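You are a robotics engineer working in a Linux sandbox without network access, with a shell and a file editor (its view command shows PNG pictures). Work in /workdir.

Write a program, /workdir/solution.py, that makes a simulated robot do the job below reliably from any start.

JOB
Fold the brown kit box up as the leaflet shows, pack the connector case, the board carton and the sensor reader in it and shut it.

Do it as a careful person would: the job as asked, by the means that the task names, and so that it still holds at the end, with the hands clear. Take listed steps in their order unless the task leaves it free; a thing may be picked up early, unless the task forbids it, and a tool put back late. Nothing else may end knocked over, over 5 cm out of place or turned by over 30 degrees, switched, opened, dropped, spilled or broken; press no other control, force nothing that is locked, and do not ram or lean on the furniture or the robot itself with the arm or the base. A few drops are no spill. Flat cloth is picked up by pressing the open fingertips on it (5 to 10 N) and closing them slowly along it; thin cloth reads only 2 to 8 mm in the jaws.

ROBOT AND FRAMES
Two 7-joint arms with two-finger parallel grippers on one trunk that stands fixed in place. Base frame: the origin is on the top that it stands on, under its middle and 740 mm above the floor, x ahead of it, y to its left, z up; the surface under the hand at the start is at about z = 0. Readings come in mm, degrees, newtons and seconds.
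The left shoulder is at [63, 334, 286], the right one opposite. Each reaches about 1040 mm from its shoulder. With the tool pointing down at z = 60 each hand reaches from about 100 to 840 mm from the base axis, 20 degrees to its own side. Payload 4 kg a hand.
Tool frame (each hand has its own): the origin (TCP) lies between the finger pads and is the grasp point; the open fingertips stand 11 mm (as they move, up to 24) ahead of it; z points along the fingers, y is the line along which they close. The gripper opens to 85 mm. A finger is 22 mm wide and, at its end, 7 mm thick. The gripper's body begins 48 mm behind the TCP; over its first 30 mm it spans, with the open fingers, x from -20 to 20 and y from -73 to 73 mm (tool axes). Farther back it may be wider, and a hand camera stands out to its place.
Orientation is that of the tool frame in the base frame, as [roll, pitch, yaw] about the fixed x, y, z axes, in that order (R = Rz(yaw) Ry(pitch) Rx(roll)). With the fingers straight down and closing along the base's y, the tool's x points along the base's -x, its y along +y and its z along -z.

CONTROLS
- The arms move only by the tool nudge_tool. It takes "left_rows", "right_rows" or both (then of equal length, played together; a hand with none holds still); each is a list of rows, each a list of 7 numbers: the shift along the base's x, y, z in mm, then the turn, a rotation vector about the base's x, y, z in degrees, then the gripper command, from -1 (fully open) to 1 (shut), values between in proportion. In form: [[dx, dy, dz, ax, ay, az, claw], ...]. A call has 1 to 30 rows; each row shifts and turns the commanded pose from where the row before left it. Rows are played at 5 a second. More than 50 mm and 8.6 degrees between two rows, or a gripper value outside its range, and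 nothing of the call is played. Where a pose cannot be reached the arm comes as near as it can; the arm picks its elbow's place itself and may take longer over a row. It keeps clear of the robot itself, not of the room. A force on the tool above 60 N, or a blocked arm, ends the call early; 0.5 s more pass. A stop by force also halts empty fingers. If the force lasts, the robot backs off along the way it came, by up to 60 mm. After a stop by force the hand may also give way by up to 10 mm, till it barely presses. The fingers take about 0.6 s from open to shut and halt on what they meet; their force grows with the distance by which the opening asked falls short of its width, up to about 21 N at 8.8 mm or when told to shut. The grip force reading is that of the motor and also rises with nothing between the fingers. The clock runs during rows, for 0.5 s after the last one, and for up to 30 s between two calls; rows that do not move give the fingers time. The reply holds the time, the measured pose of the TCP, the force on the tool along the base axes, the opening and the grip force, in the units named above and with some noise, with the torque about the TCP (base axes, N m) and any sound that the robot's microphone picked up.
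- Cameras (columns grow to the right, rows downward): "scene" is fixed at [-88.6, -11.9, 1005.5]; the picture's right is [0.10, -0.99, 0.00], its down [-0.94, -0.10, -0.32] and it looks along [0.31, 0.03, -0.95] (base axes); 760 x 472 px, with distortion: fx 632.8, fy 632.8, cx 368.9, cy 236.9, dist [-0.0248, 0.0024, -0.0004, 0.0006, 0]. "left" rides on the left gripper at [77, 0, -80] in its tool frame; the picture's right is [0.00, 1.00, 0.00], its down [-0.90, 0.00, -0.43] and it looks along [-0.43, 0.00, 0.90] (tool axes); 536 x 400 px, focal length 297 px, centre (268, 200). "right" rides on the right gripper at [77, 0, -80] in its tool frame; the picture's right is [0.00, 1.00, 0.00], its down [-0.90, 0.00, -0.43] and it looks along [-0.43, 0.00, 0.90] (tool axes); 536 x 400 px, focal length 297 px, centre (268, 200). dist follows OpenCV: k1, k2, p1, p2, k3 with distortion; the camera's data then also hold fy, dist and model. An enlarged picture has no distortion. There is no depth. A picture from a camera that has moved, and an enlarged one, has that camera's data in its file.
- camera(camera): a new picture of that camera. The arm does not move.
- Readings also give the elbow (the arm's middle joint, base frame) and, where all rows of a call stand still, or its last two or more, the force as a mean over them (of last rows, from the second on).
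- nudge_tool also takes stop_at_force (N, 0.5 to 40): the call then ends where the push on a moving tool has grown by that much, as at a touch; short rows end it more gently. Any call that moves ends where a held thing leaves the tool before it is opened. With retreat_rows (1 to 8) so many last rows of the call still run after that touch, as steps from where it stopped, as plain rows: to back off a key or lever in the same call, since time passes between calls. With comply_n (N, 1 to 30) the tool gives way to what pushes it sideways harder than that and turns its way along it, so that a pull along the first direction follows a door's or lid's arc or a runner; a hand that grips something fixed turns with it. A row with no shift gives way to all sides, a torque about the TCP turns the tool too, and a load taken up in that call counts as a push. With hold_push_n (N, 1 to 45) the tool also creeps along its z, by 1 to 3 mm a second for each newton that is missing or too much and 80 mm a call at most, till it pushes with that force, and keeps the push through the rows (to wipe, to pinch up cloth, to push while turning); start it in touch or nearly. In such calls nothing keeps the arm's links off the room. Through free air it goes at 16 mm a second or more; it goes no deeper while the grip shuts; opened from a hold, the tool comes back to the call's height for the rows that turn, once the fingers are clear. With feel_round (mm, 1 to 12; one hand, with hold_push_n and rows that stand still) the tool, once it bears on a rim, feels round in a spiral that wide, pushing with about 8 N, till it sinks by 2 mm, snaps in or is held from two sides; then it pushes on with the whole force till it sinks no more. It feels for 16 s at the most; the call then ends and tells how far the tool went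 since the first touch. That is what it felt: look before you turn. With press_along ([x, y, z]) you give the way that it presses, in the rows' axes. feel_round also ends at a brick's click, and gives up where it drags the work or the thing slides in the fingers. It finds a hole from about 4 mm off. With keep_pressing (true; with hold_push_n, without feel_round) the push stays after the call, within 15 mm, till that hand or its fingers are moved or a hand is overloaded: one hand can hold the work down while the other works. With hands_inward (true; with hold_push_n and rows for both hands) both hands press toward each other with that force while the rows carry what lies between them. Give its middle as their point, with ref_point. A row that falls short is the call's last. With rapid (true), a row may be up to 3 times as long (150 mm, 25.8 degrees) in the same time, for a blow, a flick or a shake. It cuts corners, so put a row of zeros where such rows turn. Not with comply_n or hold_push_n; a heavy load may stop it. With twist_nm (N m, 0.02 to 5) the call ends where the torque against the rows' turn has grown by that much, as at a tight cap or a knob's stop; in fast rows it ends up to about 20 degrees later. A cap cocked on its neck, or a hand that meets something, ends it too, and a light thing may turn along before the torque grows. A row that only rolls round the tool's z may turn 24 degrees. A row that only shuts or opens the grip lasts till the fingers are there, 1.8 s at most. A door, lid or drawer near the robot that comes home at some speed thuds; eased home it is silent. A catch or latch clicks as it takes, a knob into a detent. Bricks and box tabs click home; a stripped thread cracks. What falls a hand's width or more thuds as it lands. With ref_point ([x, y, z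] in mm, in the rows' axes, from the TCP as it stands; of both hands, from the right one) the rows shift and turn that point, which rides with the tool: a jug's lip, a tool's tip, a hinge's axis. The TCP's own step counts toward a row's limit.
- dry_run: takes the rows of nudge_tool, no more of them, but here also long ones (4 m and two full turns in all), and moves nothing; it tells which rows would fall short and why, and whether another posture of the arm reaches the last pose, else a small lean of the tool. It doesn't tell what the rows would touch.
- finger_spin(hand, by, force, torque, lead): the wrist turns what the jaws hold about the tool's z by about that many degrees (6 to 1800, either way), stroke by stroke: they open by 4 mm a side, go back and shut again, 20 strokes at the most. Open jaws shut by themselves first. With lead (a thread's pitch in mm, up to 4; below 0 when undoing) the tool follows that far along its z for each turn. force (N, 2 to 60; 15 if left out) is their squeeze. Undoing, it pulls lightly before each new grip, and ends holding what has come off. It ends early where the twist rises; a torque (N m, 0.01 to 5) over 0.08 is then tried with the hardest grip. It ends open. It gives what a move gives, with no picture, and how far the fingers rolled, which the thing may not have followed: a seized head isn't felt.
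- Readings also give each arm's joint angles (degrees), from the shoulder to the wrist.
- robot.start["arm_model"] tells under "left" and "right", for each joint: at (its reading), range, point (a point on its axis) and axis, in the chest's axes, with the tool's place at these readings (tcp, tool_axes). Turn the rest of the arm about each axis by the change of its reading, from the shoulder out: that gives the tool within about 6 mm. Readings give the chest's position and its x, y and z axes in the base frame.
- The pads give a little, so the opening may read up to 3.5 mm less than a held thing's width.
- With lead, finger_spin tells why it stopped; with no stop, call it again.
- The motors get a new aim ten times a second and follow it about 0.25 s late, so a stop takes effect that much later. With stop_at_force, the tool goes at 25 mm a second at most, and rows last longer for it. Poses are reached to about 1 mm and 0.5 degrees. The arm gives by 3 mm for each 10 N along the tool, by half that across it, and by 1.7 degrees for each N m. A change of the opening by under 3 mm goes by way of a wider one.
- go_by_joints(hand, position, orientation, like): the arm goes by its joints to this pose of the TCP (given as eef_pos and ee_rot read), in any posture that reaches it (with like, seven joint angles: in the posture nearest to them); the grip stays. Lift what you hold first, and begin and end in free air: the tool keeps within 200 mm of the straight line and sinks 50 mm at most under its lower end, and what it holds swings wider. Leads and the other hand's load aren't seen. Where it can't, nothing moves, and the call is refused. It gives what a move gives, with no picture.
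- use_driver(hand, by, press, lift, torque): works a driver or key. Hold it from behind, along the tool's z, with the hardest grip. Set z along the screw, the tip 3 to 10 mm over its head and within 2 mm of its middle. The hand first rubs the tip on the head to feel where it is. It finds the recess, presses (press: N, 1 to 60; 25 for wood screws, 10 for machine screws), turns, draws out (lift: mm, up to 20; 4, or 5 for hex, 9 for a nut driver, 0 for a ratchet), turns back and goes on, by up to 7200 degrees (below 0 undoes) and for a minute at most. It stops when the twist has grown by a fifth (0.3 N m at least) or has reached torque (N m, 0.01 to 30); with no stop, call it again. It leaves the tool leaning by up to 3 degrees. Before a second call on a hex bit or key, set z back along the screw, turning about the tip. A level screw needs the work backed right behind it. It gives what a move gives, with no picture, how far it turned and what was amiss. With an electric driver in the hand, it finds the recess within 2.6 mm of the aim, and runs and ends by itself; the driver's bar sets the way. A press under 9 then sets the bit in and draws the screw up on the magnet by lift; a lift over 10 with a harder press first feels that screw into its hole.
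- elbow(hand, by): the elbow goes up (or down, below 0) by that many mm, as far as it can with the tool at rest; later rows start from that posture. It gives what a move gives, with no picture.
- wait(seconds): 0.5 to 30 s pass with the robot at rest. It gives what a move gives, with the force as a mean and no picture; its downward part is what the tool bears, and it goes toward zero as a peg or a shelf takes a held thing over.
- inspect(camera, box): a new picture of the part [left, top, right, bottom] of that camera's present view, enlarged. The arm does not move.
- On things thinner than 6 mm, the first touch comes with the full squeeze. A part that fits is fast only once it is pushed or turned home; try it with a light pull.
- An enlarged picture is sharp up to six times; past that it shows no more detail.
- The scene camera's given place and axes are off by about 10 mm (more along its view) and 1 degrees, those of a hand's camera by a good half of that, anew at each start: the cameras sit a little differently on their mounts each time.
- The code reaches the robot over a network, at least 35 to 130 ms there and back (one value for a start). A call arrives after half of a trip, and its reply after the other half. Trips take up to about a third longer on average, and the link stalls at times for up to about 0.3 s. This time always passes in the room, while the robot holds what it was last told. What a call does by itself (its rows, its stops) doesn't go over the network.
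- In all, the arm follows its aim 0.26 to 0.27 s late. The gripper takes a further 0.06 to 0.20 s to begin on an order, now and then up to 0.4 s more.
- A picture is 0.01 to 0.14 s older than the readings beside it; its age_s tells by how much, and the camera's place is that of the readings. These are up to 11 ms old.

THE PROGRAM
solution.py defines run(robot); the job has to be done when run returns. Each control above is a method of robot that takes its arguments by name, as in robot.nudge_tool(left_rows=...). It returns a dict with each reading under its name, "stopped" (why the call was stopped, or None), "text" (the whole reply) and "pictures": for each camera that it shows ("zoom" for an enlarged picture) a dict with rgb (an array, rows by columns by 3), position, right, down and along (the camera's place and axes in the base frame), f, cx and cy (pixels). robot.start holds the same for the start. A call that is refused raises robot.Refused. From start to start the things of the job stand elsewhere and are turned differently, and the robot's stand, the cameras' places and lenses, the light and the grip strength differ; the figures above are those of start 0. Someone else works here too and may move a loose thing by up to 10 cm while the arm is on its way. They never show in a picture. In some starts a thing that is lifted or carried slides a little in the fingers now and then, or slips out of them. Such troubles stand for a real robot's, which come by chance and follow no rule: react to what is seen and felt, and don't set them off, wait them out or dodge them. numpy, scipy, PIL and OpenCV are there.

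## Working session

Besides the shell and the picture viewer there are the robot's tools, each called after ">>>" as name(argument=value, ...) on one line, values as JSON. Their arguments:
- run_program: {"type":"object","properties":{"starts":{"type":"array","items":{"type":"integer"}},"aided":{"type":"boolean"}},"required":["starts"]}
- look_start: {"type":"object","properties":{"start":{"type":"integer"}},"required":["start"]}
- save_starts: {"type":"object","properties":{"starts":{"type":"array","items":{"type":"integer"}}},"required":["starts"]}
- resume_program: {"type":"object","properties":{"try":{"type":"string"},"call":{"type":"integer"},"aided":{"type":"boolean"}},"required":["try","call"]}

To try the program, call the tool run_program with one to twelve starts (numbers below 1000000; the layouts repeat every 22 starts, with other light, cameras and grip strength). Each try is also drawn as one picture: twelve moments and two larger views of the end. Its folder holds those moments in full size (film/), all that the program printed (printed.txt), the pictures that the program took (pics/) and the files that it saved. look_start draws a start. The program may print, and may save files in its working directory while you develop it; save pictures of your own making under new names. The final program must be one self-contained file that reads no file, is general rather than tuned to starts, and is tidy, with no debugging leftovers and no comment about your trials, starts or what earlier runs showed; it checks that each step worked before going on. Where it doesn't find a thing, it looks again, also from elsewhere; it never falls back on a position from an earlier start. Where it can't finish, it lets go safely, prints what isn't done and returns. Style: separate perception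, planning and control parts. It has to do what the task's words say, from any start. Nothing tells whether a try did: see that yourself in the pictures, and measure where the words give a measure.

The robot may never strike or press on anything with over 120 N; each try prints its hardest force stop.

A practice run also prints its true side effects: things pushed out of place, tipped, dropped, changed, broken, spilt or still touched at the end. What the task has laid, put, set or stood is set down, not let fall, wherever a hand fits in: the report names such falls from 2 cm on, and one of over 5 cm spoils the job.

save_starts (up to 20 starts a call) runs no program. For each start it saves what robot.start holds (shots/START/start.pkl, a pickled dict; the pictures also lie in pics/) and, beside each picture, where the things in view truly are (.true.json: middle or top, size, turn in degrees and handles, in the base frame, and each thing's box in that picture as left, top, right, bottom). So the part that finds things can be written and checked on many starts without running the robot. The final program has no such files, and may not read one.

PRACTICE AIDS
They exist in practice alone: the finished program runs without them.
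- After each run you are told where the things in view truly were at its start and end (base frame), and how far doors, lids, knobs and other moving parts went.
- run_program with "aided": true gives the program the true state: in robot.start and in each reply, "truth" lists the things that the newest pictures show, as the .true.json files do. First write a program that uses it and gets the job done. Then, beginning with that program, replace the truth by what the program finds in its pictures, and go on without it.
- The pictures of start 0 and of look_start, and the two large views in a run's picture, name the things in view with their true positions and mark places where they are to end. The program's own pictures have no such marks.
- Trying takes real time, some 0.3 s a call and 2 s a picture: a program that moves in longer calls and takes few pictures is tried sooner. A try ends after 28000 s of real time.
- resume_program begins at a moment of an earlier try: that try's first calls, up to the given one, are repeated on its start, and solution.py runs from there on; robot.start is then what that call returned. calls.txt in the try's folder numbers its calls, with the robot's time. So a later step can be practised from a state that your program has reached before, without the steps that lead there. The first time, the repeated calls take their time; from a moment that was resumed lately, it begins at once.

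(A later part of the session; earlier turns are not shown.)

```bash
cd /workdir && cat fin/c_arm.py; grep -n "def lookout" -A28 fin/d_plan.py; sed -n 1,22p fin/d_plan.py
```

```text
# --------------------------------------------------------------------------
# Planning
# --------------------------------------------------------------------------

UPPER_ARM, FOREARM, WRIST = 421.0, 314.0, 310.0
LAMP_DIRECTION, LAMP_UNDERSIDE, LAMP_LEAN = heading(-42), 455.0, 0.18  # a panel over the bench's right end
LAMP_FROM_BENCH_END = 764.0  # along that direction, from the point of the left end that is abreast of the robot
LAMP_MARGIN = 12.0  # for an arm that is lifted under it
COLUMN_MARGIN = 13.0  # that the controller keeps from the arms' upright first links
TURNING_PLACES = [(270, 140), (200, 60), (330, 230)]  # for the left hand; mirrored for the right


def spheres_at(pose):
    """The gripper as spheres (x, y, z, radius)."""
    w, tip = pose.w, finger_length(pose.w)
    spheres = [(0, 0, -58, 22), (0, 0, -95, 42), (-22, 0, -105, 36), (77, 0, -92, 24), (52, 0, -108, 24)]
    for s in (-1, 1):
        spheres += [(0, s * (w / 2 + 3), tip - 11, 12), (0, s * (w / 2 + 5), tip - 28, 12),
                    (0, s * (w / 2 + 16), -22, 17), (0, s * (33 + 0.25 * w), -43, 20),
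                    (0, s * (42 + 0.1 * w), -62, 21), (0, s * 25, -72, 23)]
    spheres = np.array(spheres, float)
    return np.column_stack([pose.p + spheres[:, :3] @ pose.R.T, spheres[:, 3]])


def wrist_at(pose):
    return pose.p - WRIST * pose.R[:, 2]


def chain(a, b, radius, count):
    return np.column_stack([np.linspace(a, b, count), np.full(count, float(radius))])


def gap(a, b):
    """Smallest distance between two sets of spheres."""
    distance = np.linalg.norm(a[:, None, :3] - b[None, :, :3], axis=2)
    return float((distance - a[:, 3:] - b[:, 3]).min())


class Arm:
    """Kinematics of one arm; like the controller, it follows the tool with the least joint motion."""

    def __init__(self, model, chest):
        self.q0 = np.array(model["at"], float)
        self.points = np.array(model["point"], float) + chest
        self.axes = np.array([unit(a) for a in model["axis"]])
        self.tcp = np.array(model["tcp"], float) + chest
        self.tool = np.array(model["tool_axes"], float).T
        self.limits = np.array(model["range"], float)
        self.shoulder = self.points[1]
        self.column = chain(self.points[0] * [1, 1, 0], self.shoulder, 46, 13)

    def forward(self, q):
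        R, t = np.eye(3), np.zeros(3)
        points, axes = np.empty((7, 3)), np.empty((7, 3))
        for i in range(7):
            points[i], axes[i] = R @ self.points[i] + t, R @ self.axes[i]
            step = turn(axes[i] * (q[i] - self.q0[i]))
            t, R = step @ (t - points[i]) + points[i], step @ R
        return R @ self.tcp + t, R @ self.tool, points, axes

    def follow(self, q, pose, rounds=10, mobility=1.0):
        """Joint angles at a pose near that of q, or None."""
        for _ in range(rounds):
            p, R, points, axes = self.forward(q)
            error = np.r_[pose.p - p, 300 * cv2.Rodrigues(pose.R @ R.T)[0][:, 0]]
            if np.abs(error).max() < 0.5:
                return q
            J = np.vstack([np.cross(axes, p - points).T, 300 * axes.T]) * mobility
            step = mobility * (J.T @ np.linalg.solve(J @ J.T + 25 * np.eye(6), error))
            q = q + np.degrees(step * min(1.0, 0.4 / np.abs(step).max()))
        return None

    def posture(self, pose, elbow_limit):
        """Joint angles at a pose with the elbow up, but no farther than that toward the lamp; or None."""
        wrist = wrist_at(pose) - self.shoulder
        span, side = np.linalg.norm(wrist), self.axes[0, 2]
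        if not 200 < span < UPPER_ARM + FOREARM - 5:
            return None
        inner = np.degrees(np.arccos((UPPER_ARM ** 2 + span ** 2 - FOREARM ** 2) / (2 * UPPER_ARM * span)))
        q2 = np.degrees(np.arccos(wrist[2] / span)) - inner
        q4 = np.degrees(np.arccos((span ** 2 - UPPER_ARM ** 2 - FOREARM ** 2) / (2 * UPPER_ARM * FOREARM)))
        cam, lean = cam_and_lean(pose.R)
        seed = np.array([side * azimuth(wrist), q2, 0, q4, 0, 180 - q2 - q4 + lean @ unit(wrist[:2]),
                         side * wrap(cam - azimuth(wrist))])
        q = self.follow(seed, pose, 30, np.array([1, 1, 0.6, 1, 1, 1, 2]))
        for _ in range(12):
            if q is None or self.forward(q)[2][3] @ LAMP_DIRECTION < elbow_limit:
                break
            q = self.follow(q + [0, 0, 7, 0, 0, 0, 0], pose, 30, np.array([1, 1, 0, 1, 1, 1, 2]))
        return q

    def slack(self, q):
        """Degrees left to the nearest joint limit."""
        return float(np.minimum(q - self.limits[:, 0], self.limits[:, 1] - q).min())

    def spheres(self, q, w):
        p, R, points, _ = self.forward(q)
        return np.vstack([spheres_at(Pose(p, R, w)), chain(p - 135 * R[:, 2], points[5], 47, 6),
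                          chain(points[5], points[3], 52, 7), chain(points[3], points[1], 55, 8)[:-2]])

    def ease(self, point, room=285.0):
        """The least lean (base axes) that keeps the wrist that far from the shoulder with the fingertips at point."""
        away = np.asarray(point, float)[:2] - self.shoulder[:2]
        return unit(away) * np.degrees(np.arcsin(np.clip((room - np.linalg.norm(away)) / 334, 0, 0.8)))


def between(a, b, t):
    return Pose(a.p + t * (b.p - a.p), turn(t * turn_vector(b.R @ a.R.T)) @ a.R, a.w + t * (b.w - a.w))


def subdivide(starts, ways, step, max_turn=8.0):
    """One pose a row for each hand; the hands reach their n-th waypoints together."""
    rows = {hand: [] for hand in ways}
    last = dict(starts)
    for i in range(max(len(way) for way in ways.values())):
        goal = {hand: way[min(i, len(way) - 1)] for hand, way in ways.items()}
        size = max(max(np.linalg.norm(goal[h].p - last[h].p) / step,
                       np.linalg.norm(turn_vector(goal[h].R @ last[h].R.T)) / max_turn) for h in ways)
        count = max(1, int(np.ceil(size - 1e-6)))
        for hand in ways:
            rows[hand] += [between(last[hand], goal[hand], (k + 1) / count) for k in range(count)]
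        last.update(goal)
    return rows


Forecast = namedtuple("Forecast", "slack clearance q")


class Room:
    """The two arms and what they have to keep clear of."""

    def __init__(self, start):
        chest = np.array(start["chest position"], float)
        self.arms = {hand: Arm(start["arm_model"][hand], chest) for hand in HANDS}
        self.post = np.vstack([chain([0, 0, 10], [0, 0, 70], 47, 3), chain([-10, 0, 92], [42, 0, 92], 30, 4),
                               chain([0, 0, 120], [-70, 0, 800], 26, 22)])
        self.leaflet, self.bench_end = Frame(370, 0, 0), 510.0  # as cramped as can be, until they are seen
        self.box = np.zeros((1, 3))  # points along its edges

    def lamp_distance(self):
        return LAMP_FROM_BENCH_END + self.bench_end * LAMP_DIRECTION[1]

    def posture(self, hand, pose, spare=0.0):
        return self.arms[hand].posture(pose, min(self.lamp_distance() - 125, 320) - spare)

    def body(self, q, widths):
        return np.vstack([self.post] + [part for hand, arm in self.arms.items()
                                        for part in (arm.column, arm.spheres(q[hand], widths[hand]))])

    def off_leaflet(self, points):
        u, v, z = self.leaflet.local(points).T
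        across, up = polar(1.0, LEAFLET_LEAN)
        return np.maximum(z * up - u * across, np.abs(v) - LEAFLET_HALF_WIDTH - 10)

    def off_lamp(self, body):
        above = body[:, 2] - LAMP_UNDERSIDE
        short = self.lamp_distance() - body[:, :3] @ LAMP_DIRECTION
        distance = np.where(above > 0, short - LAMP_LEAN * above, np.hypot(np.maximum(short, 0), above))
        return (distance - body[:, 3]).min()

    def clearance(self, hand, body):
        """Distance of an arm from all that stands still."""
        columns = min(gap(body, self.arms[other(hand)].column), gap(body[:-13], self.arms[hand].column))
        return min(self.off_lamp(body), (self.off_leaflet(body[:, :3]) - body[:, 3]).min(), gap(body, self.post),
                   columns - COLUMN_MARGIN)

    def has_headroom(self, hand, q):
        return self.off_lamp(self.arms[hand].spheres(q[hand], FULL_OPENING)) > LAMP_MARGIN

    def forecast(self, rows, q, widths, floor=-np.inf):
        """Least joint slack and clearance along rows of poses, and the joint angles at their end."""
        q = dict(q)
        bodies = {hand: self.arms[hand].spheres(q[hand], widths[hand]) for hand in HANDS}
        slack = clearance = np.inf
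        for i in range(len(next(iter(rows.values())))):
            for hand, poses in rows.items():
                arm = self.arms[hand]
                q[hand] = arm.follow(q[hand], poses[i])
                if q[hand] is None:
                    return Forecast(-np.inf, -np.inf, None)
                bodies[hand] = arm.spheres(q[hand], poses[i].w)
                slack = min(slack, arm.slack(q[hand]))
                clearance = min(clearance, self.clearance(hand, bodies[hand]))
            clearance = min(clearance, gap(bodies[LEFT], bodies[RIGHT]))
            if min(slack, clearance) < floor:
                break
        return Forecast(slack, clearance, q)


def flying_height(points, hand, *poses):
    """For the fingertips to pass over these points anywhere from the hand's own side to the poses."""
    side = 1 if hand == LEFT else -1
    inmost = min([60.0] + [side * pose.p[1] for pose in poses]) - 70
    return points[side * points[:, 1] > inmost, 2].max(initial=43.0) + 15


def route(room, q, starts, goals, widths, heights, spare):
    """Joint moves (hand, pose, angles), one arm at a time, that take the hands to their goals with room to spare."""
    arms, stops, detours, sweeps = room.arms, {}, {}, {}
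    for hand in HANDS:
        stops[hand, "start"] = starts[hand], q[hand]
        detours[hand] = [[]]
        goal = goals.get(hand, starts[hand])
        stops[hand, "goal"] = goal, room.posture(hand, goal, spare) if hand in goals else q[hand]
        for k, (x, y) in enumerate(TURNING_PLACES):
            place = np.array([x, y if hand == LEFT else -y, heights[hand] + 50])
            for name, pose in (("out", starts[hand]), ("in", goal)):
                via = Pose(place, tool_axes(cam_and_lean(pose.R)[0], arms[hand].ease(place)), pose.w)
                stops[hand, (name, k)] = via, room.posture(hand, via)
            detours[hand] += [[("out", k)], [("in", k)], [("out", k), ("in", k)]]

    def sweep(hand, a, b):
        if (hand, a, b) not in sweeps:
            qa, qb = stops[hand, a][1], stops[hand, b][1]
            if qa is None or qb is None or arms[hand].slack(qb) < 1 and b != "goal":
                sweeps[hand, a, b] = -np.inf, []
            else:
                count = int(np.abs((qb - qa) * [1, 1, 1, 1, 0.5, 0.7, 0.3]).max() / 4) + 2
                bodies = [arms[hand].spheres(angles, widths[hand]) for angles in np.linspace(qa, qb, count)]
                lowest = min((body[:, 2] - body[:, 3]).min() for body in bodies[1:])
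                margins = [room.clearance(hand, body) for body in bodies]
                while a == "start" and len(margins) > 2 and margins[0] < margins[1] < margins[2]:
                    del margins[0]  # drawing away from something does no harm, however near it is
                sweeps[hand, a, b] = min(*margins[1:], lowest - heights[hand] + 30), bodies
        return sweeps[hand, a, b]

    plans = []
    for first in goals:
        second = other(first)
        for a, b in itertools.product(detours[first], detours[second] if second in goals else [[]]):
            a = [(first, name) for name in a + ["goal"]]
            b = [(second, name) for name in b + ["goal"]] if second in goals else []
            plans += [a + b] + ([a[:-1] + b + a[-1:]] if len(a) > 1 and b else [])
    best = -np.inf, None
    for plan in sorted(plans, key=len):
        at, score = {hand: "start" for hand in HANDS}, np.inf
        for hand, name in plan:
            own, bodies = sweep(hand, at[hand], name)
            score = min(score, own)
            if score > best[0]:
                still = arms[other(hand)].spheres(stops[other(hand), at[other(hand)]][1], widths[other(hand)])
                score = min([score] + [gap(body, still) for body in bodies[1:]])
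            if score <= best[0]:
                break
            at[hand] = name
        else:
            best = score + 1, plan
            if score > 6:
                break
    if best[0] < -3:
        raise Fault("no free way for the hands")
    return [(hand, *stops[hand, name]) for hand, name in best[1]]
7:def lookout(room, hand, now, target):
8-    """A pose on the hand's own side, turned as little as may be, from which its camera sees the target."""
9-    p, cam = target * [1, 1, 0] + [0, 115 if hand == LEFT else -115, 180], cam_and_lean(now.R)[0]
10-    for turned in (0, 30, -30, 60, -60):
11-        lean = np.zeros(2)
12-        for _ in range(4):
13-            R = tool_axes(cam + turned, lean)
14-            lean = lean + np.degrees(R @ unit([-0.22, 0, 1]) - unit(target - p - R @ [77, 0, -80]))[:2]
15-            lean *= min(1.0, 13 / np.linalg.norm(lean))
16-        pose = Pose(p, tool_axes(cam + turned, lean), now.w)
17-        q = room.posture(hand, pose)
18-        if q is not None and room.arms[hand].slack(q) > 4 and abs(q[6]) < 160:
19-            break
20-    return pose
21-
22-
23-FOLDING_PLACE, PACKING_PLACE = Frame(232, -30, 0), Frame(240, -52, 0)  # where both hands reach every crease
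24-WING_U, WING_V = 102.6, 160.0
25-Carry = namedtuple("Carry", "frames grips spare")  # grips: the camera side and the added lean of each hand
26-
27-
28-def clamp(room, frame, grips, clear, height):
29-    """Both hands with their shut fingers that far from the wings' edges, hardly leaning across those."""
30-    poses = {}
31-    for hand, s in ((LEFT, -1), (RIGHT, 1)):
32-        cam, extra = grips[hand]
33-        point = (s * (WING_U + PAD_HALF_WIDTH + clear), WING_V, height)
34-        lean = room.arms[hand].ease(frame.world(point)) @ frame.axes[:2, :2]
35-        poses[hand] = frame.tip(point, cam, (s * np.clip(s * lean[0], -5, 2), np.clip(lean[1] + extra, -20, 20)))


RESTS = {LEFT: Pose(np.array([290.0, 290.0, 210.0]), tool_axes(0), FULL_OPENING),
         RIGHT: Pose(np.array([235.0, -245.0, 185.0]), tool_axes(-45), FULL_OPENING)}


def lookout(room, hand, now, target):
    """A pose on the hand's own side, turned as little as may be, from which its camera sees the target."""
    p, cam = target * [1, 1, 0] + [0, 115 if hand == LEFT else -115, 180], cam_and_lean(now.R)[0]
    for turned in (0, 30, -30, 60, -60):
        lean = np.zeros(2)
        for _ in range(4):
            R = tool_axes(cam + turned, lean)
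            lean = lean + np.degrees(R @ unit([-0.22, 0, 1]) - unit(target - p - R @ [77, 0, -80]))[:2]
            lean *= min(1.0, 13 / np.linalg.norm(lean))
        pose = Pose(p, tool_axes(cam + turned, lean), now.w)
        q = room.posture(hand, pose)
        if q is not None and room.arms[hand].slack(q) > 4 and abs(q[6]) < 160:
            break
    return pose
```

```bash
cd /workdir && sed -n 100,330p fin/b_see.py; sed -n 425,508p fin/b_see.py
```

```text
            planes.append((*normal, normal @ a))
        self.planes = np.array(planes, float)
        self.points = np.vstack([points, points + height * UP])
        self.directions = np.vstack([directions, directions])

    def hit(self, placement, origin, rays):
        """How far along each ray it is met; infinite where it is not."""
        R, t = placement
        room = self.planes[:, 3] - self.planes[:, :3] @ ((origin - t) @ R)
        rate = rays @ R @ self.planes[:, :3].T
        at = room / np.where(np.abs(rate) < 1e-9, 1e-9, rate)
        enter, leave = np.where(rate < 0, at, -np.inf).max(axis=1), np.where(rate >= 0, at, np.inf).min(axis=1)
        return np.where((enter < leave) & (leave > 0), enter, np.inf)


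PRISMS = {name: Prism(panel.outline, CARD, 5.0) for name, panel in PANELS.items()}


def crease_at(name, point):
    """The panel whose crease runs through a point of this one's edge; None where that edge is cut."""
    for each, panel in PANELS.items():
        if panel.parent and name in (each, panel.parent):
            if abs((point[:2] - panel.hinge) @ heading(panel.out)[:2]) < 1:
                return each
    return None


EDGE_CREASES = [crease_at(name, point) for name, prism in PRISMS.items() for point in prism.points]


def edge_normals(view, points, directions):
    """Pixels of points on edges, and the edges' normals in the picture."""
    pixels = view.project(points)
    return pixels, unit((view.project(points + directions) - pixels)[:, ::-1] * [1, -1] + 1e-9)


def edge_contrast(view, pixels, normals):
    """From 0 for no edge to 1 for a clear one."""
    across = view.sample(view.logs, pixels + 1.2 * normals) - view.sample(view.logs, pixels - 1.2 * normals)
    return np.tanh(np.abs(across).sum(axis=-1) / 0.6)


class Shape:
    """The box in one state: the points along its edges and what a ray meets of it."""

    def __init__(self, frame, angles):
        self.angles, self.placed = angles, placements(frame, angles)
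        parts = [(prism, *self.placed[name]) for name, prism in PRISMS.items()]
        self.points = np.vstack([prism.points @ R.T + t for prism, R, t in parts])
        self.directions = np.vstack([prism.directions @ R.T for prism, R, _ in parts])

    def depth(self, view, pixels):
        rays = view.rays(pixels)
        return np.min([prism.hit(self.placed[name], view.position, rays) for name, prism in PRISMS.items()], axis=0)

    def bares(self, view, points):
        """Which points are hidden neither by the robot nor by the card."""
        shown = view.shows(points)
        distance = np.linalg.norm(points[shown] - view.position, axis=1)
        shown[shown] = self.depth(view, view.project(points[shown])) > distance - 0.7
        return shown

    def agreement(self, views):
        """The edges that the pictures show, less those that they lack; creases count by their bend."""
        weights = np.array([min(abs(self.angles[name]) / 180, 0.3) if name else 1.0 for name in EDGE_CREASES])
        total = 0.0
        for view in views:
            seen = self.bares(view, self.points)
            if seen.any():
                pixels, normals = edge_normals(view, self.points[seen], self.directions[seen])
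                total += weights[seen] @ (edge_contrast(view, pixels, normals) - 0.45)
        return total

    def silhouette(self, view):
        """Indices, pixels and outward normals of the edge points that stand out against the bench."""
        index = np.flatnonzero(view.shows(self.points))
        pixels, normals = edge_normals(view, self.points[index], self.directions[index])
        free = [np.isinf(self.depth(view, pixels + 0.05 * sign * normals)) for sign in (1, -1)]
        normals[free[1]] *= -1
        keep = free[0] != free[1]
        for distance in (2.5, 5.0):
            keep &= np.isinf(self.depth(view, pixels + distance * normals))
        return index[keep], pixels[keep], normals[keep]


def profiles(view, image, pixels, normals, reach):
    """The image along each normal in half pixels, averaged across it, and those offsets."""
    offsets = np.arange(-reach, reach + 0.25, 0.5)
    lines = pixels[:, None] + offsets[:, None] * normals[:, None]
    across = normals[:, None, ::-1] * [1, -1]
    return np.mean([view.sample(image, lines + k * across) for k in (-1.5, 0, 1.5)], axis=0), offsets


def card_edges(view, pixels, normals, reach):
    """How far along each normal the card gives way to the bench, and whether it does so clearly."""
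    colour, offsets = profiles(view, view.rgb, pixels, normals, reach + 3)
    brown, red = colour[..., 0] - colour[..., 2], redness(colour)
    drop = brown[:, 4:-8] - brown[:, 8:-4]
    step = (red[:, :-12] > 0.55) & (red[:, 12:] < 0.45)
    offsets = offsets[6:-6]
    score = np.where(step, drop, 0) * np.exp(-(offsets / (1.5 * reach)) ** 2)
    rows, k = np.arange(len(pixels)), score[:, 1:-1].argmax(axis=1) + 1
    before, peak, after = drop[rows, k - 1], drop[rows, k], drop[rows, k + 1]
    fine = np.clip(0.5 * (after - before) / np.maximum(2 * peak - before - after, 1e-3), -1, 1)
    return offsets[k] + 0.5 * fine, score[rows, k] > 0


def search_box(views, angles):
    """The place where the box's plan covers the most card and the least bench, and the best one that faces away."""
    step, half = 4.0, 62
    grid = bench_grid(step, CARD)
    votes, counts = np.zeros(grid.shape[:2]), np.zeros(grid.shape[:2])
    for view in views:
        colour, shown = view.from_above(view.rgb, grid)
        votes += shown * np.clip(4 * redness(colour) - 2, -1, 1)
        counts += shown
    card = (votes / np.maximum(counts, 1)).astype(np.float32)
    found = []
    for yaw in range(-180, 180, 3):
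        plan = np.zeros((2 * half + 1, 2 * half + 1), np.float32)
        for name, (R, t) in placements(Frame(0, 0, yaw), angles).items():
            corners = np.array([(u, v, CREASE_Z) for u, v in PANELS[name].outline]) @ R.T + t
            cv2.fillConvexPoly(plan, np.int32((corners[:, 1::-1] / step + half) * 16), 1.0, shift=4)
        score = cv2.filter2D(card, -1, plan, borderType=cv2.BORDER_CONSTANT)
        i, j = np.unravel_index(score.argmax(), score.shape)
        found.append((score[i, j], Frame(*grid[i, j, :2], yaw)))
    best, *rest = (frame for _, frame in sorted(found, key=lambda entry: -entry[0]))
    return [best, next(frame for frame in rest if abs(wrap(frame.yaw - best.yaw)) > 90)]


Fit = namedtuple("Fit", "frame found support")  # the number and the share of silhouette points that are in place


def worth(fit):
    return fit.found * fit.support


def fit_box(views, mounts, frame, angles, reaches, calibrate=False):
    """Move the box and, if asked, the cameras till its silhouettes lie on card edges."""
    x = prior = np.r_[frame.centre[:2], frame.yaw]
    spread, own = np.array([30.0, 30.0, 10.0]), Shape(Frame(0, 0, 0), angles).points
    if calibrate:
        x, prior = np.r_[x, mounts[LEFT], mounts[RIGHT]], np.r_[x, np.zeros(12)]
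        spread = np.r_[spread, MOUNT_DOUBT, MOUNT_DOUBT]

    def state(x):
        if calibrate:
            mounts.update({LEFT: x[3:9].copy(), RIGHT: x[9:].copy()})
        for view in views:
            view.mount(mounts[view.hand])
        return Frame(*x[:3])

    def misses(x, matches):
        points = state(x).world(own)
        return np.concatenate([((view.project(points[index]) - found) * normals).sum(axis=1)
                               for view, index, found, normals in matches])

    def cost(x, matches, scale):
        miss = misses(x, matches)
        return np.r_[0.5 * np.sign(miss) * scale * np.sqrt(np.log1p((miss / scale) ** 2)), (x - prior) / spread]

    for reach in reaches:
        shape, matches, total = Shape(state(x), angles), [], 0
        for view in views:
            index, pixels, normals = shape.silhouette(view)
            if len(index):
                offsets, clear = card_edges(view, pixels, normals, reach)
                matches.append((view, index[clear], (pixels + offsets[:, None] * normals)[clear], normals[clear]))
                total += len(index)
        if sum(len(match[1]) for match in matches) < 10:
            return Fit(frame, 0, float(total < 25))
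        x = least_squares(cost, x, x_scale=spread, max_nfev=6, args=(matches, max(0.6, reach / 5))).x
    found = int((np.abs(misses(x, matches)) < 2.5).sum())
    return Fit(state(x), found, found / total)


def fit_angles(views, frame, seeds, names):
    """From the best of some guesses, turn these panels in turn to where the pictures bear them out best."""
    def merit(angles):
        doubt = min(sum(min(abs(angles[name] - seed[name]), 25) for name in names) for seed in seeds)
        return Shape(frame, angles).agreement(views) - 0.25 * doubt
    best = max(seeds, key=merit)
    for step in (5, 2):
        for name in names:
            lowest = -60 if name.endswith(" ear") else 0
            choices = range(lowest, 106, step) if step > 2 else best[name] + np.arange(-4, 5, step)
            best = max([best] + [{**best, name: float(angle)} for angle in choices], key=merit)
    return best


# label: its half sizes; band: its width; hue: which channel exceeds which, and by how much
Face = namedtuple("Face", "body label band band_colour hue")
FACES = {"connector case": Face((40, 85, 170), (13.3, 29.0), 7.8, (60, 70, 85), (2, 0, 0.4)),
         "board carton": Face((195, 195, 195), (18.0, 27.0), 10.7, (65, 150, 90), (1, 0, 0.3)),
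         "sensor reader": Face((35, 35, 35), (10.7, 24.5), 6.4, (175, 65, 60), (0, 1, 0.55))}


def item_marks(views, name):
    """Places that show the item's own colour, those that show most of it first."""
    channel, over, by = FACES[name].hue
    marks = []
    for view in views:
        excess = view.logs[..., channel] - view.logs[..., over]
        mask = (excess > by) & (view.logs[..., channel] > view.logs[..., 3 - channel - over] + 0.05)
        _, _, stats, centres = cv2.connectedComponentsWithStats(mask.astype(np.uint8))
        places = view.at_height(centres[1:] + 0.5, ITEM_HEIGHT + CARD / 2)
        areas = stats[1:, 4] * (np.linalg.norm(places - view.position, axis=1) / view.f) ** 2
        for place, area, shown in zip(places, areas, view.shows(places, 0)):
            if shown and 8 < area < 4000 and BENCH[0] < place[0] < BENCH[1] and BENCH[2] < place[1] < BENCH[3]:
                marks.append((place, area))
    groups = []
    while marks:
        first = max(marks, key=lambda mark: mark[1])[0]
        near = [mark for mark in marks if np.linalg.norm(mark[0] - first) < 50]
        marks = [mark for mark in marks if np.linalg.norm(mark[0] - first) >= 50]
        places, areas = zip(*near)
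        groups.append((np.average(places, 0, areas), sum(areas)))
    return [place for place, _ in sorted(groups, key=lambda group: -group[1])]


def item_points(name, frame, z, inset=0.0):
    """A grid over an item's plan at that height."""
    width, length = np.array(ITEMS[name]) / 2 - inset
    return frame.world([(u, v, z) for u in np.linspace(-width, width, 4) for v in np.linspace(-length, length, 7)])


def is_inside(box, name, frame):
    """Whether an item lies in the box, clear of where the wings and the flap have to go."""
    points = box.local(item_points(name, frame, 0))
    return bool((np.abs(points[:, 0]) < 70).all() and (np.abs(points[:, 1] - 3) < 50).all())

            view.balance(self.colours[view.hand])
            view.mount(self.mounts[view.hand])
        return views

    def floor(self, point):
        return CARD if off_card(self.box, self.angles, point) < 0 else 0.0

    def packed(self):
        return {name: frame for name, frame in self.items.items()
                if frame and self.angles["front wall"] > 60 and is_inside(self.box, name, frame)}

    def may_be_covered(self, name):
        """Whether an item is in the box with another one over it, or with another one lost."""
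        others = [(each, frame) for each, frame in self.items.items() if each != name]
        return name in self.packed() and any(
            frame is None or (np.abs(self.items[name].local(item_points(each, frame, 0))[:, :2])
                              < np.array(ITEMS[name]) / 2).all(axis=1).any() for each, frame in others)

    def guesses(self, outcomes):
        """The angles that the box may have after a step with one of these outcomes, or with none."""
        return [{**self.angles, **outcome} for outcome in outcomes] + [self.angles]

    def find_box(self, views, outcomes):
        """Search the whole bench for the box; the first sight of it also shows how the cameras sit."""
        fits = []
        for angles in self.guesses(outcomes):
            places = search_box(views, angles)
            fits += [fit_box(views, self.mounts, near, angles, (16, 10, 5, 3, 3), calibrate=not self.box)
                     for near in (places + [self.box] if self.box else places[:1])]
        return self.follow_box(views, outcomes, max(fits, key=worth).frame)

    def follow_box(self, views, outcomes, near):
        """Measure the box near a place, and the panels that were worked on; tell whether it is there."""
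        guesses = self.guesses(outcomes)
        fits = [fit_box(views, self.mounts, near, angles, (14, 8, 4, 3)) for angles in guesses]
        fit = max(fits, key=worth)
        likely = [angles for angles, each in zip(guesses, fits) if worth(each) >= 0.8 * worth(fit)]
        worked = [name for name in PANELS if any(name in outcome for outcome in outcomes)]
        angles = fit_angles(views, fit.frame, likely, worked)
        fit = fit_box(views, self.mounts, fit.frame, angles, (4, 3))
        if fit.support < 0.65 or fit.found < 50:
            return False
        for name, item in self.packed().items():
            x, y, _ = fit.frame.world(self.box.local(item.centre))
            self.items[name] = Frame(x, y, item.yaw + fit.frame.yaw - self.box.yaw)
        self.box, self.angles = fit.frame, angles
        return True

    def has_moved(self, views):
        fit = fit_box(views, self.mounts, self.box, self.angles, (8, 4))
        return fit.support < 0.28 or fit.found > 25 and fit.frame.apart(self.box, 100) > 6

    def measure_item(self, views, name, near):
        """In the box it may also lie on another one."""
        floor, shape = self.floor(near), Shape(self.box, self.angles)
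        piled = floor > 0 and any(each != name for each in self.packed())
        return max((fit_item(views, shape, name, near, floor + k * ITEM_HEIGHT) for k in range(1 + piled)),
                   key=lambda fit: fit[1])

    def follow_item(self, views, name):
        """Measure an item where it was or where its colour shows; forget a place that is in full view and empty."""
        known = self.items[name]
        places = ([known.centre] if known else []) + item_marks(views, name)[:3]
        fits = [self.measure_item(views, name, near) for near in places]
        frame, likeness = max(fits, key=lambda fit: fit[1], default=(None, 0))
        if likeness > 0.52:
            self.items[name] = frame
        elif known and likeness < 0.4 and not self.may_be_covered(name):
            top = item_points(name, known, self.floor(known.centre) + ITEM_HEIGHT)
            if any(Shape(self.box, self.angles).bares(view, top).all() for view in views):
                self.items[name] = None

    def follow_items(self, views):
        """Tell which items have no known place."""
        for name in ITEMS:
            self.follow_item(views, name)
        return [name for name, frame in self.items.items() if frame is None]


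def off_card(frame, angles, point):
    """How far a point is from the plan of the panels that lie flat."""
    at = tuple(frame.local(point)[:2].tolist())
    flat = [name for name, (R, _) in placements(frame, angles).items() if R[2, 2] > 0.97]
    return min(-cv2.pointPolygonTest(np.float32(PANELS[name].outline), at, True) for name in flat)
```

```bash
cd /workdir && cat fin/x_dev.py fin/y_log.py fin/y_aided.py exp/rest.py; cat fake.py | head -120
```

```text
# ---- dev only ----
import os, sys, time, pickle, traceback
np.set_printoptions(precision=1, suppress=True, linewidth=200)
REAL = '/runs/' in os.getcwd()
_log = open('log.txt', 'w') if REAL else sys.stdout
_print = print
def print(*a, **k): _print(*a, **k, file=_log); _log.flush()
T0 = time.time(); I = lambda a: ' '.join('%d' % round(x) for x in a)
TN = {n: 'brown kit box ' + n.replace('far', 'right').replace('near', 'left').replace('wing', 'lid wing').replace('flap', 'lid flap') for n in PANELS}
AB = {n: ''.join(w[0] for w in n.split()) for n in PANELS}; AB.update({'front wall': 'FW', 'back wall': 'BW', 'wall top': 'WT', 'inner wall': 'IW', 'lid': 'L', 'flap': 'F'})
class D: truth = {}; n = 0; tag = ''; job = None; last = {}; worst = {}
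def note(r):
    for t in r.get('truth') or []: D.truth[t['name']] = dict(t, n=D.n)
def tframe(name): t = D.truth[name]; return Frame(*t['centre'][:2], t['yaw'])
def tangles(): return {n: D.truth[TN[n]]['now'] if TN[n] in D.truth else 0.0 for n in PANELS}
def changes():
    if 'brown kit box' not in D.truth: return ''
    now = {AB[n]: '%d' % round(a) for n, a in tangles().items()}
    for k, n in (('box', 'brown kit box'), *((n[:4], n) for n in ITEMS)):
        if n in D.truth: t = D.truth[n]; now[k] = '(%s y%d%s)' % (I(t['centre']), t['yaw'], ' t%d' % t['tilt'] if t['tilt'] else '')
    s = ' '.join('%s=%s' % kv for kv in now.items() if D.last.get(kv[0], '0') != kv[1]); D.last = now; return s
def why(room, rows, q, widths):
    q = dict(q); B = {h: room.arms[h].spheres(q[h], widths[h]) for h in HANDS}; worst = (1e9,); ws = (1e9,)
    def g(n, a, b):
        d = np.linalg.norm(a[:, None, :3] - b[None, :, :3], axis=2) - a[:, 3:] - b[:, 3]; k = np.unravel_index(d.argmin(), d.shape)
        return (round(d.min()), n, int(k[0]), int(k[1]))
    for i in range(len(next(iter(rows.values())))):
        for h, P in rows.items():
            a = room.arms[h]; q[h] = a.follow(q[h], P[i])
            if q[h] is None: return (-99, 'noik', h), (-99,)
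            B[h] = a.spheres(q[h], P[i].w); s = np.minimum(q[h] - a.limits[:, 0], a.limits[:, 1] - q[h]); ws = min(ws, (round(s.min()), h[0] + 'j%d' % (s.argmin() + 1)))
            worst = min(worst, g(h[0] + '-post', B[h], room.post), g(h[0] + '-col', B[h][:-13], a.column), g(h[0] + '-ocol', B[h], room.arms[other(h)].column),
                        (round((room.off_leaflet(B[h][:, :3]) - B[h][:, 3]).min()), h[0] + '-leaf'), (round(room.clearance(h, B[h])) + .5, h[0] + '-lamp'))
        worst = min(worst, g('l-r', B['left'], B['right']))
    return worst, ws
def site():
    return next(('%s:%d' % (f.name, f.lineno) for f in traceback.extract_stack()[::-1] if f.name not in
                 ('site', 'call', '_c', '_p', 'play', 'go', 'lift', 'press', 'swing', 'fly', 'view', 'views', '<listcomp>', 'hover', 'lower', '_v', '_s')), '')
_call, _play, _view = Rig.call, Rig.play, Rig.view
def _c(s, name, **k):
    r = _call(s, name, **k); D.n += 1; note(r)
    if not REAL or name == 'camera': return r
    known = ('time', 'left_', 'right_', 'chest', 'stops so far', 'right joints', 'left joints', 'hardest')
    extra = [l[:150].split('; the commanded')[0] for l in r['text'].split('\n') if l and not l.startswith(known)]
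    F = ['%s F%s w%.0f z%.1f' % (h[0], I(s.force(h)), s.reply[h + '_width'], s.measured(h).p[2] - finger_length(s.measured(h).w)) for h in HANDS if np.linalg.norm(s.force(h)) > 2.5 or h + '_rows' in k]
    print('  #%d t%.0f %s%s' % (D.n, r['time'], site(), ' J' if name == 'go_by_joints' else ''), *F, changes(), *extra)
    return r
def _p(s, rows, **o):
    c, k = why(s.room, rows, s.joints(), s.widths())
    if c[0] < 1 or k[0] < 0.5: print('  !', D.tag, site(), *c, '|', *k)
    if RIGHT in rows and os.environ.get('LAMP'):
        q, a, L = s.joints()[RIGHT], s.room.arms[RIGHT], []
        for P in rows[RIGHT]: q = a.follow(q, P); L.append(s.room.off_lamp(a.spheres(q, P.w)))
        if min(L) < float(os.environ['LAMP']): print('  lamp', D.tag[:14], site(), round(min(L)), 'row%d/%d' % (np.argmin(L) + 1, len(L)))
    _play(s, rows, **o)
_swing = Rig.swing
def _s(s, hand, pose, q):
    a = s.room.arms[hand]; L = min(s.room.off_lamp(a.spheres(x, 40)) for x in np.linspace(s.joints()[hand], q, 20))
    if L < float(os.environ.get('LAMP', 1)): print('  lampJ', D.tag[:14], site(), round(L))
    _swing(s, hand, pose, q)
Rig.swing = _s
def _v(s, hand):
    if not REAL: s.call('camera', camera=hand); return None
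    r = s.call('camera', camera=hand); p = r['pictures'][hand]; sg = D.job.sight
    pickle.dump(dict(pic=p, cam=hand, tag=D.tag, site=site(), n=D.n, q=s.joints(), pose={h: tuple(s.measured(h)) for h in HANDS}, truth=dict(D.truth),
                     mounts=sg.mounts, colours=sg.colours, angles=dict(sg.angles), box=sg.box and (*sg.box.centre[:2], sg.box.yaw)), open('shot%03d.pkl' % D.n, 'wb'))
    return View(hand, p, s.room.body(s.joints(), s.widths()))
Rig.call, Rig.play, Rig.view = _c, _p, _v
_attempt, _init = Job.attempt, Job.__init__
def _a(s, motion, *a):
    if motion.__name__ == 'fly': return _attempt(s, motion, *a)
    D.tag = motion.__name__ + ''.join(' ' + x for x in a if isinstance(x, str))
    print('>', D.tag, '#%d t%.0f real %.0f' % (D.n, s.rig.reply['time'], time.time() - T0)) if REAL else 0; ok = _attempt(s, motion, *a)
    if not REAL and ok: s.rig.robot.effect(motion, a, s)
    return ok
def _i(s, robot):
    if 'arm_model' not in robot.start: robot.start['arm_model'] = pickle.load(open('/workdir/shots/6/start.pkl', 'rb'))['arm_model']
    _init(s, robot); D.job = s; note(robot.start)
Job.attempt, Job.__init__ = _a, _i
_move = move_item
def move_item(rig, grip, stages):
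    print('  move', *grip, 'z%d n%d' % (max(x.z for x in stages), len(stages)), I(stages[0].frame.centre[:2]), '>', I(stages[-1].frame.centre[:2])); _move(rig, grip, stages)
    if not REAL: rig.robot.moved(stages)
def use_truth(s, *a):
    s.box, s.angles = tframe('brown kit box'), tangles()
    s.items.update({n: tframe(n) for n in ITEMS if n in D.truth})
_run = run
def run(robot):
    try: _run(robot)
    except Exception: print(traceback.format_exc()[-900:])
    print('END #%d t%.0f real %.0f' % (D.n, D.job.rig.reply['time'], time.time() - T0), *(['%s=%d' % (AB[n], round(a)) for n, a in tangles().items()] if REAL and D.truth else []))
def ferr(f, n, per=360):
    if f is None: return 'None'
    if n not in D.truth: return '(%s y%d)' % (I(f.centre[:2]), f.yaw)
    t = tframe(n); return '%.1f/%.1f' % (np.linalg.norm((f.centre - t.centre)[:2]), wrap(f.yaw - t.yaw, per))
_fb, _fi, _mi, _fit, _fitem = Sight.follow_box, Sight.follow_item, Sight.measure_item, fit_box, fit_item
def fit_box(*a, **k): D.fit = _fit(*a, **k); return D.fit
def _1(s, views, outcomes, near):
    ok = _fb(s, views, outcomes, near); ta = tangles()
    print('  see', 'box' if ok else 'LOST', ferr(s.box, 'brown kit box'), 'n%d s%.2f' % D.fit[1:], *['%s %d/%d' % (AB[n], s.angles[n], ta[n]) for n in PANELS if any(n in x for x in outcomes)]); return ok
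def _2(s, views, name):
    old = s.items[name]; D.lk = []; _fi(s, views, name)
    if s.items[name] is not old or old is None: print('  see', name[:4], ferr(s.items[name], name, 180), *D.lk)
def _3(s, views, name, near):
    r = _mi(s, views, name, near)
    if sys._getframe(1).f_code.co_name == 'pick_and_place': print('  see low', name[:4], ferr(r[0], name, 180), '%.2f' % r[1])
    else: D.lk.append('%.2f' % r[1])
    return r
_hm = Sight.has_moved
def _4(s, views):
    r = _hm(s, views); print('  see moved' if r else '  see still', 'n%d s%.2f d%.1f' % (*D.fit[1:], D.fit.frame.apart(s.box, 100))); return r
Sight.follow_box, Sight.follow_item, Sight.measure_item, Sight.has_moved = _1, _2, _3, _4
def use_truth(s, *a):
    s.box, s.angles = tframe('brown kit box'), tangles(); return True
Sight.follow_box = Sight.find_box = use_truth
Sight.follow_item = lambda s, views, name: s.items.update({name: tframe(name)})
Sight.measure_item = lambda s, views, name, near: (tframe(name), 1)
Sight.has_moved = lambda s, views: s.box.apart(tframe('brown kit box'), 100) > 6
if not REAL:
    Sight.adjusted = lambda s, v: v
    def find_leaflet(v): t = D.truth['box leaflet']; return Frame(*(np.array(t['centre']) - 93.5 * heading(t['yaw'] + 90))[:2], t['yaw'] + 90)
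    def find_bench_end(v): return D.job.rig.robot.end


_sb = search_box
def search_box(v, a): return _sb(v, a) if D.job.sight.box else [tframe('brown kit box')]
def run(robot):
    job = Job(robot)
    for c in ('scene', 'left', 'right'): job.rig.call('camera', camera=c)
    job.sight.angles = {n: float(round(a)) if TN[n] in D.truth else {'base': 0., 'wall top': 82., 'inner wall': 97., 'flap': 55., 'back wall': 40., 'lid': 2.}.get(n, 88.) for n, a in tangles().items()}; print(changes())
    job.room.box = Shape(tframe('brown kit box'), job.sight.angles).points
    stages = job.stages(); k = [w for w, _ in stages].index(FROM)
    job.stages = lambda: [stages[0]] + BEFORE(job) + stages[k:]
    globals()['Job'] = lambda robot: job
    try: _run(robot)
    except Exception: print(traceback.format_exc()[-900:])
    print('END #%d t%.0f real %.0f' % (D.n, job.rig.reply['time'], time.time() - T0), *['%s=%d' % (AB[n], round(a)) for n, a in tangles().items()])
FROM, BEFORE = 'pack the connector case', lambda job: []
"""kinematic dry run: python3 fake.py LAYOUT..."""
import sys,pickle,json,numpy as np,os
from scipy.spatial.transform import Rotation
from lay import things
class Fake:
    class Refused(Exception): pass
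    def __init__(s,n):
        st=pickle.load(open(f'/workdir/shots/{n}/start.pkl','rb')); s.T=things(n)
        for k in G['PANELS']:
            if k!='base': s.T[G['TN'][k]]={'name':G['TN'][k],'now':0.}
        s.arms={h:G['Arm'](st['arm_model'][h],np.array(st['chest position'])) for h in G['HANDS']}
        s.q={h:np.array(st[h+'_joint angles']) for h in s.arms}; s.t=0; s.end=float(os.environ.get('END',510 if n in(1,4,7,16,18) else 410))
        s.cmd={h:G['Pose'](*s.arms[h].forward(s.q[h])[:2],85.) for h in s.arms}
        s.start=dict(st,truth=list(s.T.values()))
    def reply(s):
        r={'time':s.t,'stopped':None,'text':'','pictures':{},'truth':list(s.T.values())}
        fr=sys._getframe(); names={}
        while fr: names[fr.f_code.co_name]=fr.f_locals; fr=fr.f_back
        for h,c in s.cmd.items():
            F=np.zeros(3); p=c.p; w=c.w
            if 'crease' in names and 'engage' not in names and h==names['crease']['hand']: F=20*names['crease']['out']; p=p+(6*names['crease']['out'] if 'missing' not in names['crease'] else 0)
            if 'slide' in names and 'hover' not in names: F=names['slide']['self'].box.axes[:,0]*(6 if h=='right' else -6)
            if 'drag' in names and w<1 and 'hover' not in names and 'fly' not in names: w=9
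            if 'roll_front' in names and w<1 and h=='right' and 'engage' not in names and 'raise_front' not in names: w=9; r['text']='heard: click'
            if 'raise_front' in names and h=='right': F=names['raise_front']['self'].box.axes[:,0]*6
            if 'move_item' in names and h==names['move_item']['grip'].hand: w=max(w,names['move_item']['grip'].width-1.5)
            r.update({h+'_eef_pos':p,h+'_ee_rot':Rotation.from_matrix(c.R).as_euler('xyz',degrees=True),h+'_width':w,h+'_ft_force':F,h+'_joint angles':s.q[h]})
        return r
    def nudge_tool(s,left_rows=None,right_rows=None,**k):
        for h,rows in(('left',left_rows),('right',right_rows)):
            for r in rows or []:
                assert np.linalg.norm(r[:3])<=50 and np.linalg.norm(r[3:6])<=8.6
                c=s.cmd[h]; s.cmd[h]=G['Pose'](c.p+r[:3],G['turn'](r[3:6])@c.R,(1-r[6])*42.5)
                q=s.arms[h].follow(s.q[h],s.cmd[h],40)
                if q is not None: s.q[h]=q
        s.t+=0.65+0.2*len(left_rows or right_rows); return s.reply()
    def go_by_joints(s,hand,position,orientation,like):
        s.t+=1+np.abs(s.q[hand]-like).max()/20
        s.q[hand]=np.array(like); s.cmd[hand]=G['Pose'](np.array(position),Rotation.from_euler('xyz',orientation,degrees=True).as_matrix(),s.cmd[hand].w); return s.reply()
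    def camera(s,**k): return s.reply()
    inspect=wait=camera
    def put(s,name,f): s.T[name].update(centre=[*f.centre[:2],2],yaw=f.yaw)
    def moved(s,stages):
        n=min(G['ITEMS'],key=lambda n:np.linalg.norm(np.array(s.T[n]['centre'][:2])-stages[0].frame.centre[:2])); s.put(n,stages[-1].frame)
    def effect(s,m,a,job):
        n=m.__name__; A={}
        if n=='slide': s.put('brown kit box',a[0].frames[-1])
        if n=='drag': s.put('brown kit box',a[0])
        if n=='crease': A={a[1]:50 if a[1]=='flap' else 88}
        if n=='ear': A={a[1]:83,a[1].split()[0]+' side':79}
        if n=='stand': A={a[1]:88}
        if n=='roll_front': A={'front wall':90,'wall top':85,'inner wall':95}
        if n=='back_wall': A={'back wall':41,'lid':3}
        if n=='shut': A={'back wall':87,'lid':91,'flap':86}
        for k,v in A.items(): s.T[G['TN'][k]]['now']=v
for n in sys.argv[1:]:
    print('=====',n); G={}; exec(compile(open('/tmp/dry.py').read(),'dry.py','exec'),G)
    if os.environ.get('SLIP'):
        def slipping(rig,grip,stages,real=G['move_item'],c=[0]):
            c[0]+=1
            if c[0]%2==0: return real(rig,grip,stages)
            way=stages[:2] if os.environ['SLIP']=='1' else stages[:-1]
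            rig.go({grip.hand:[G['holding'](grip,x,grip.width-12) for x in way]},20); raise G['Fault']('slip')
        G['move_item']=slipping
    G['run'](Fake(int(n)))
```

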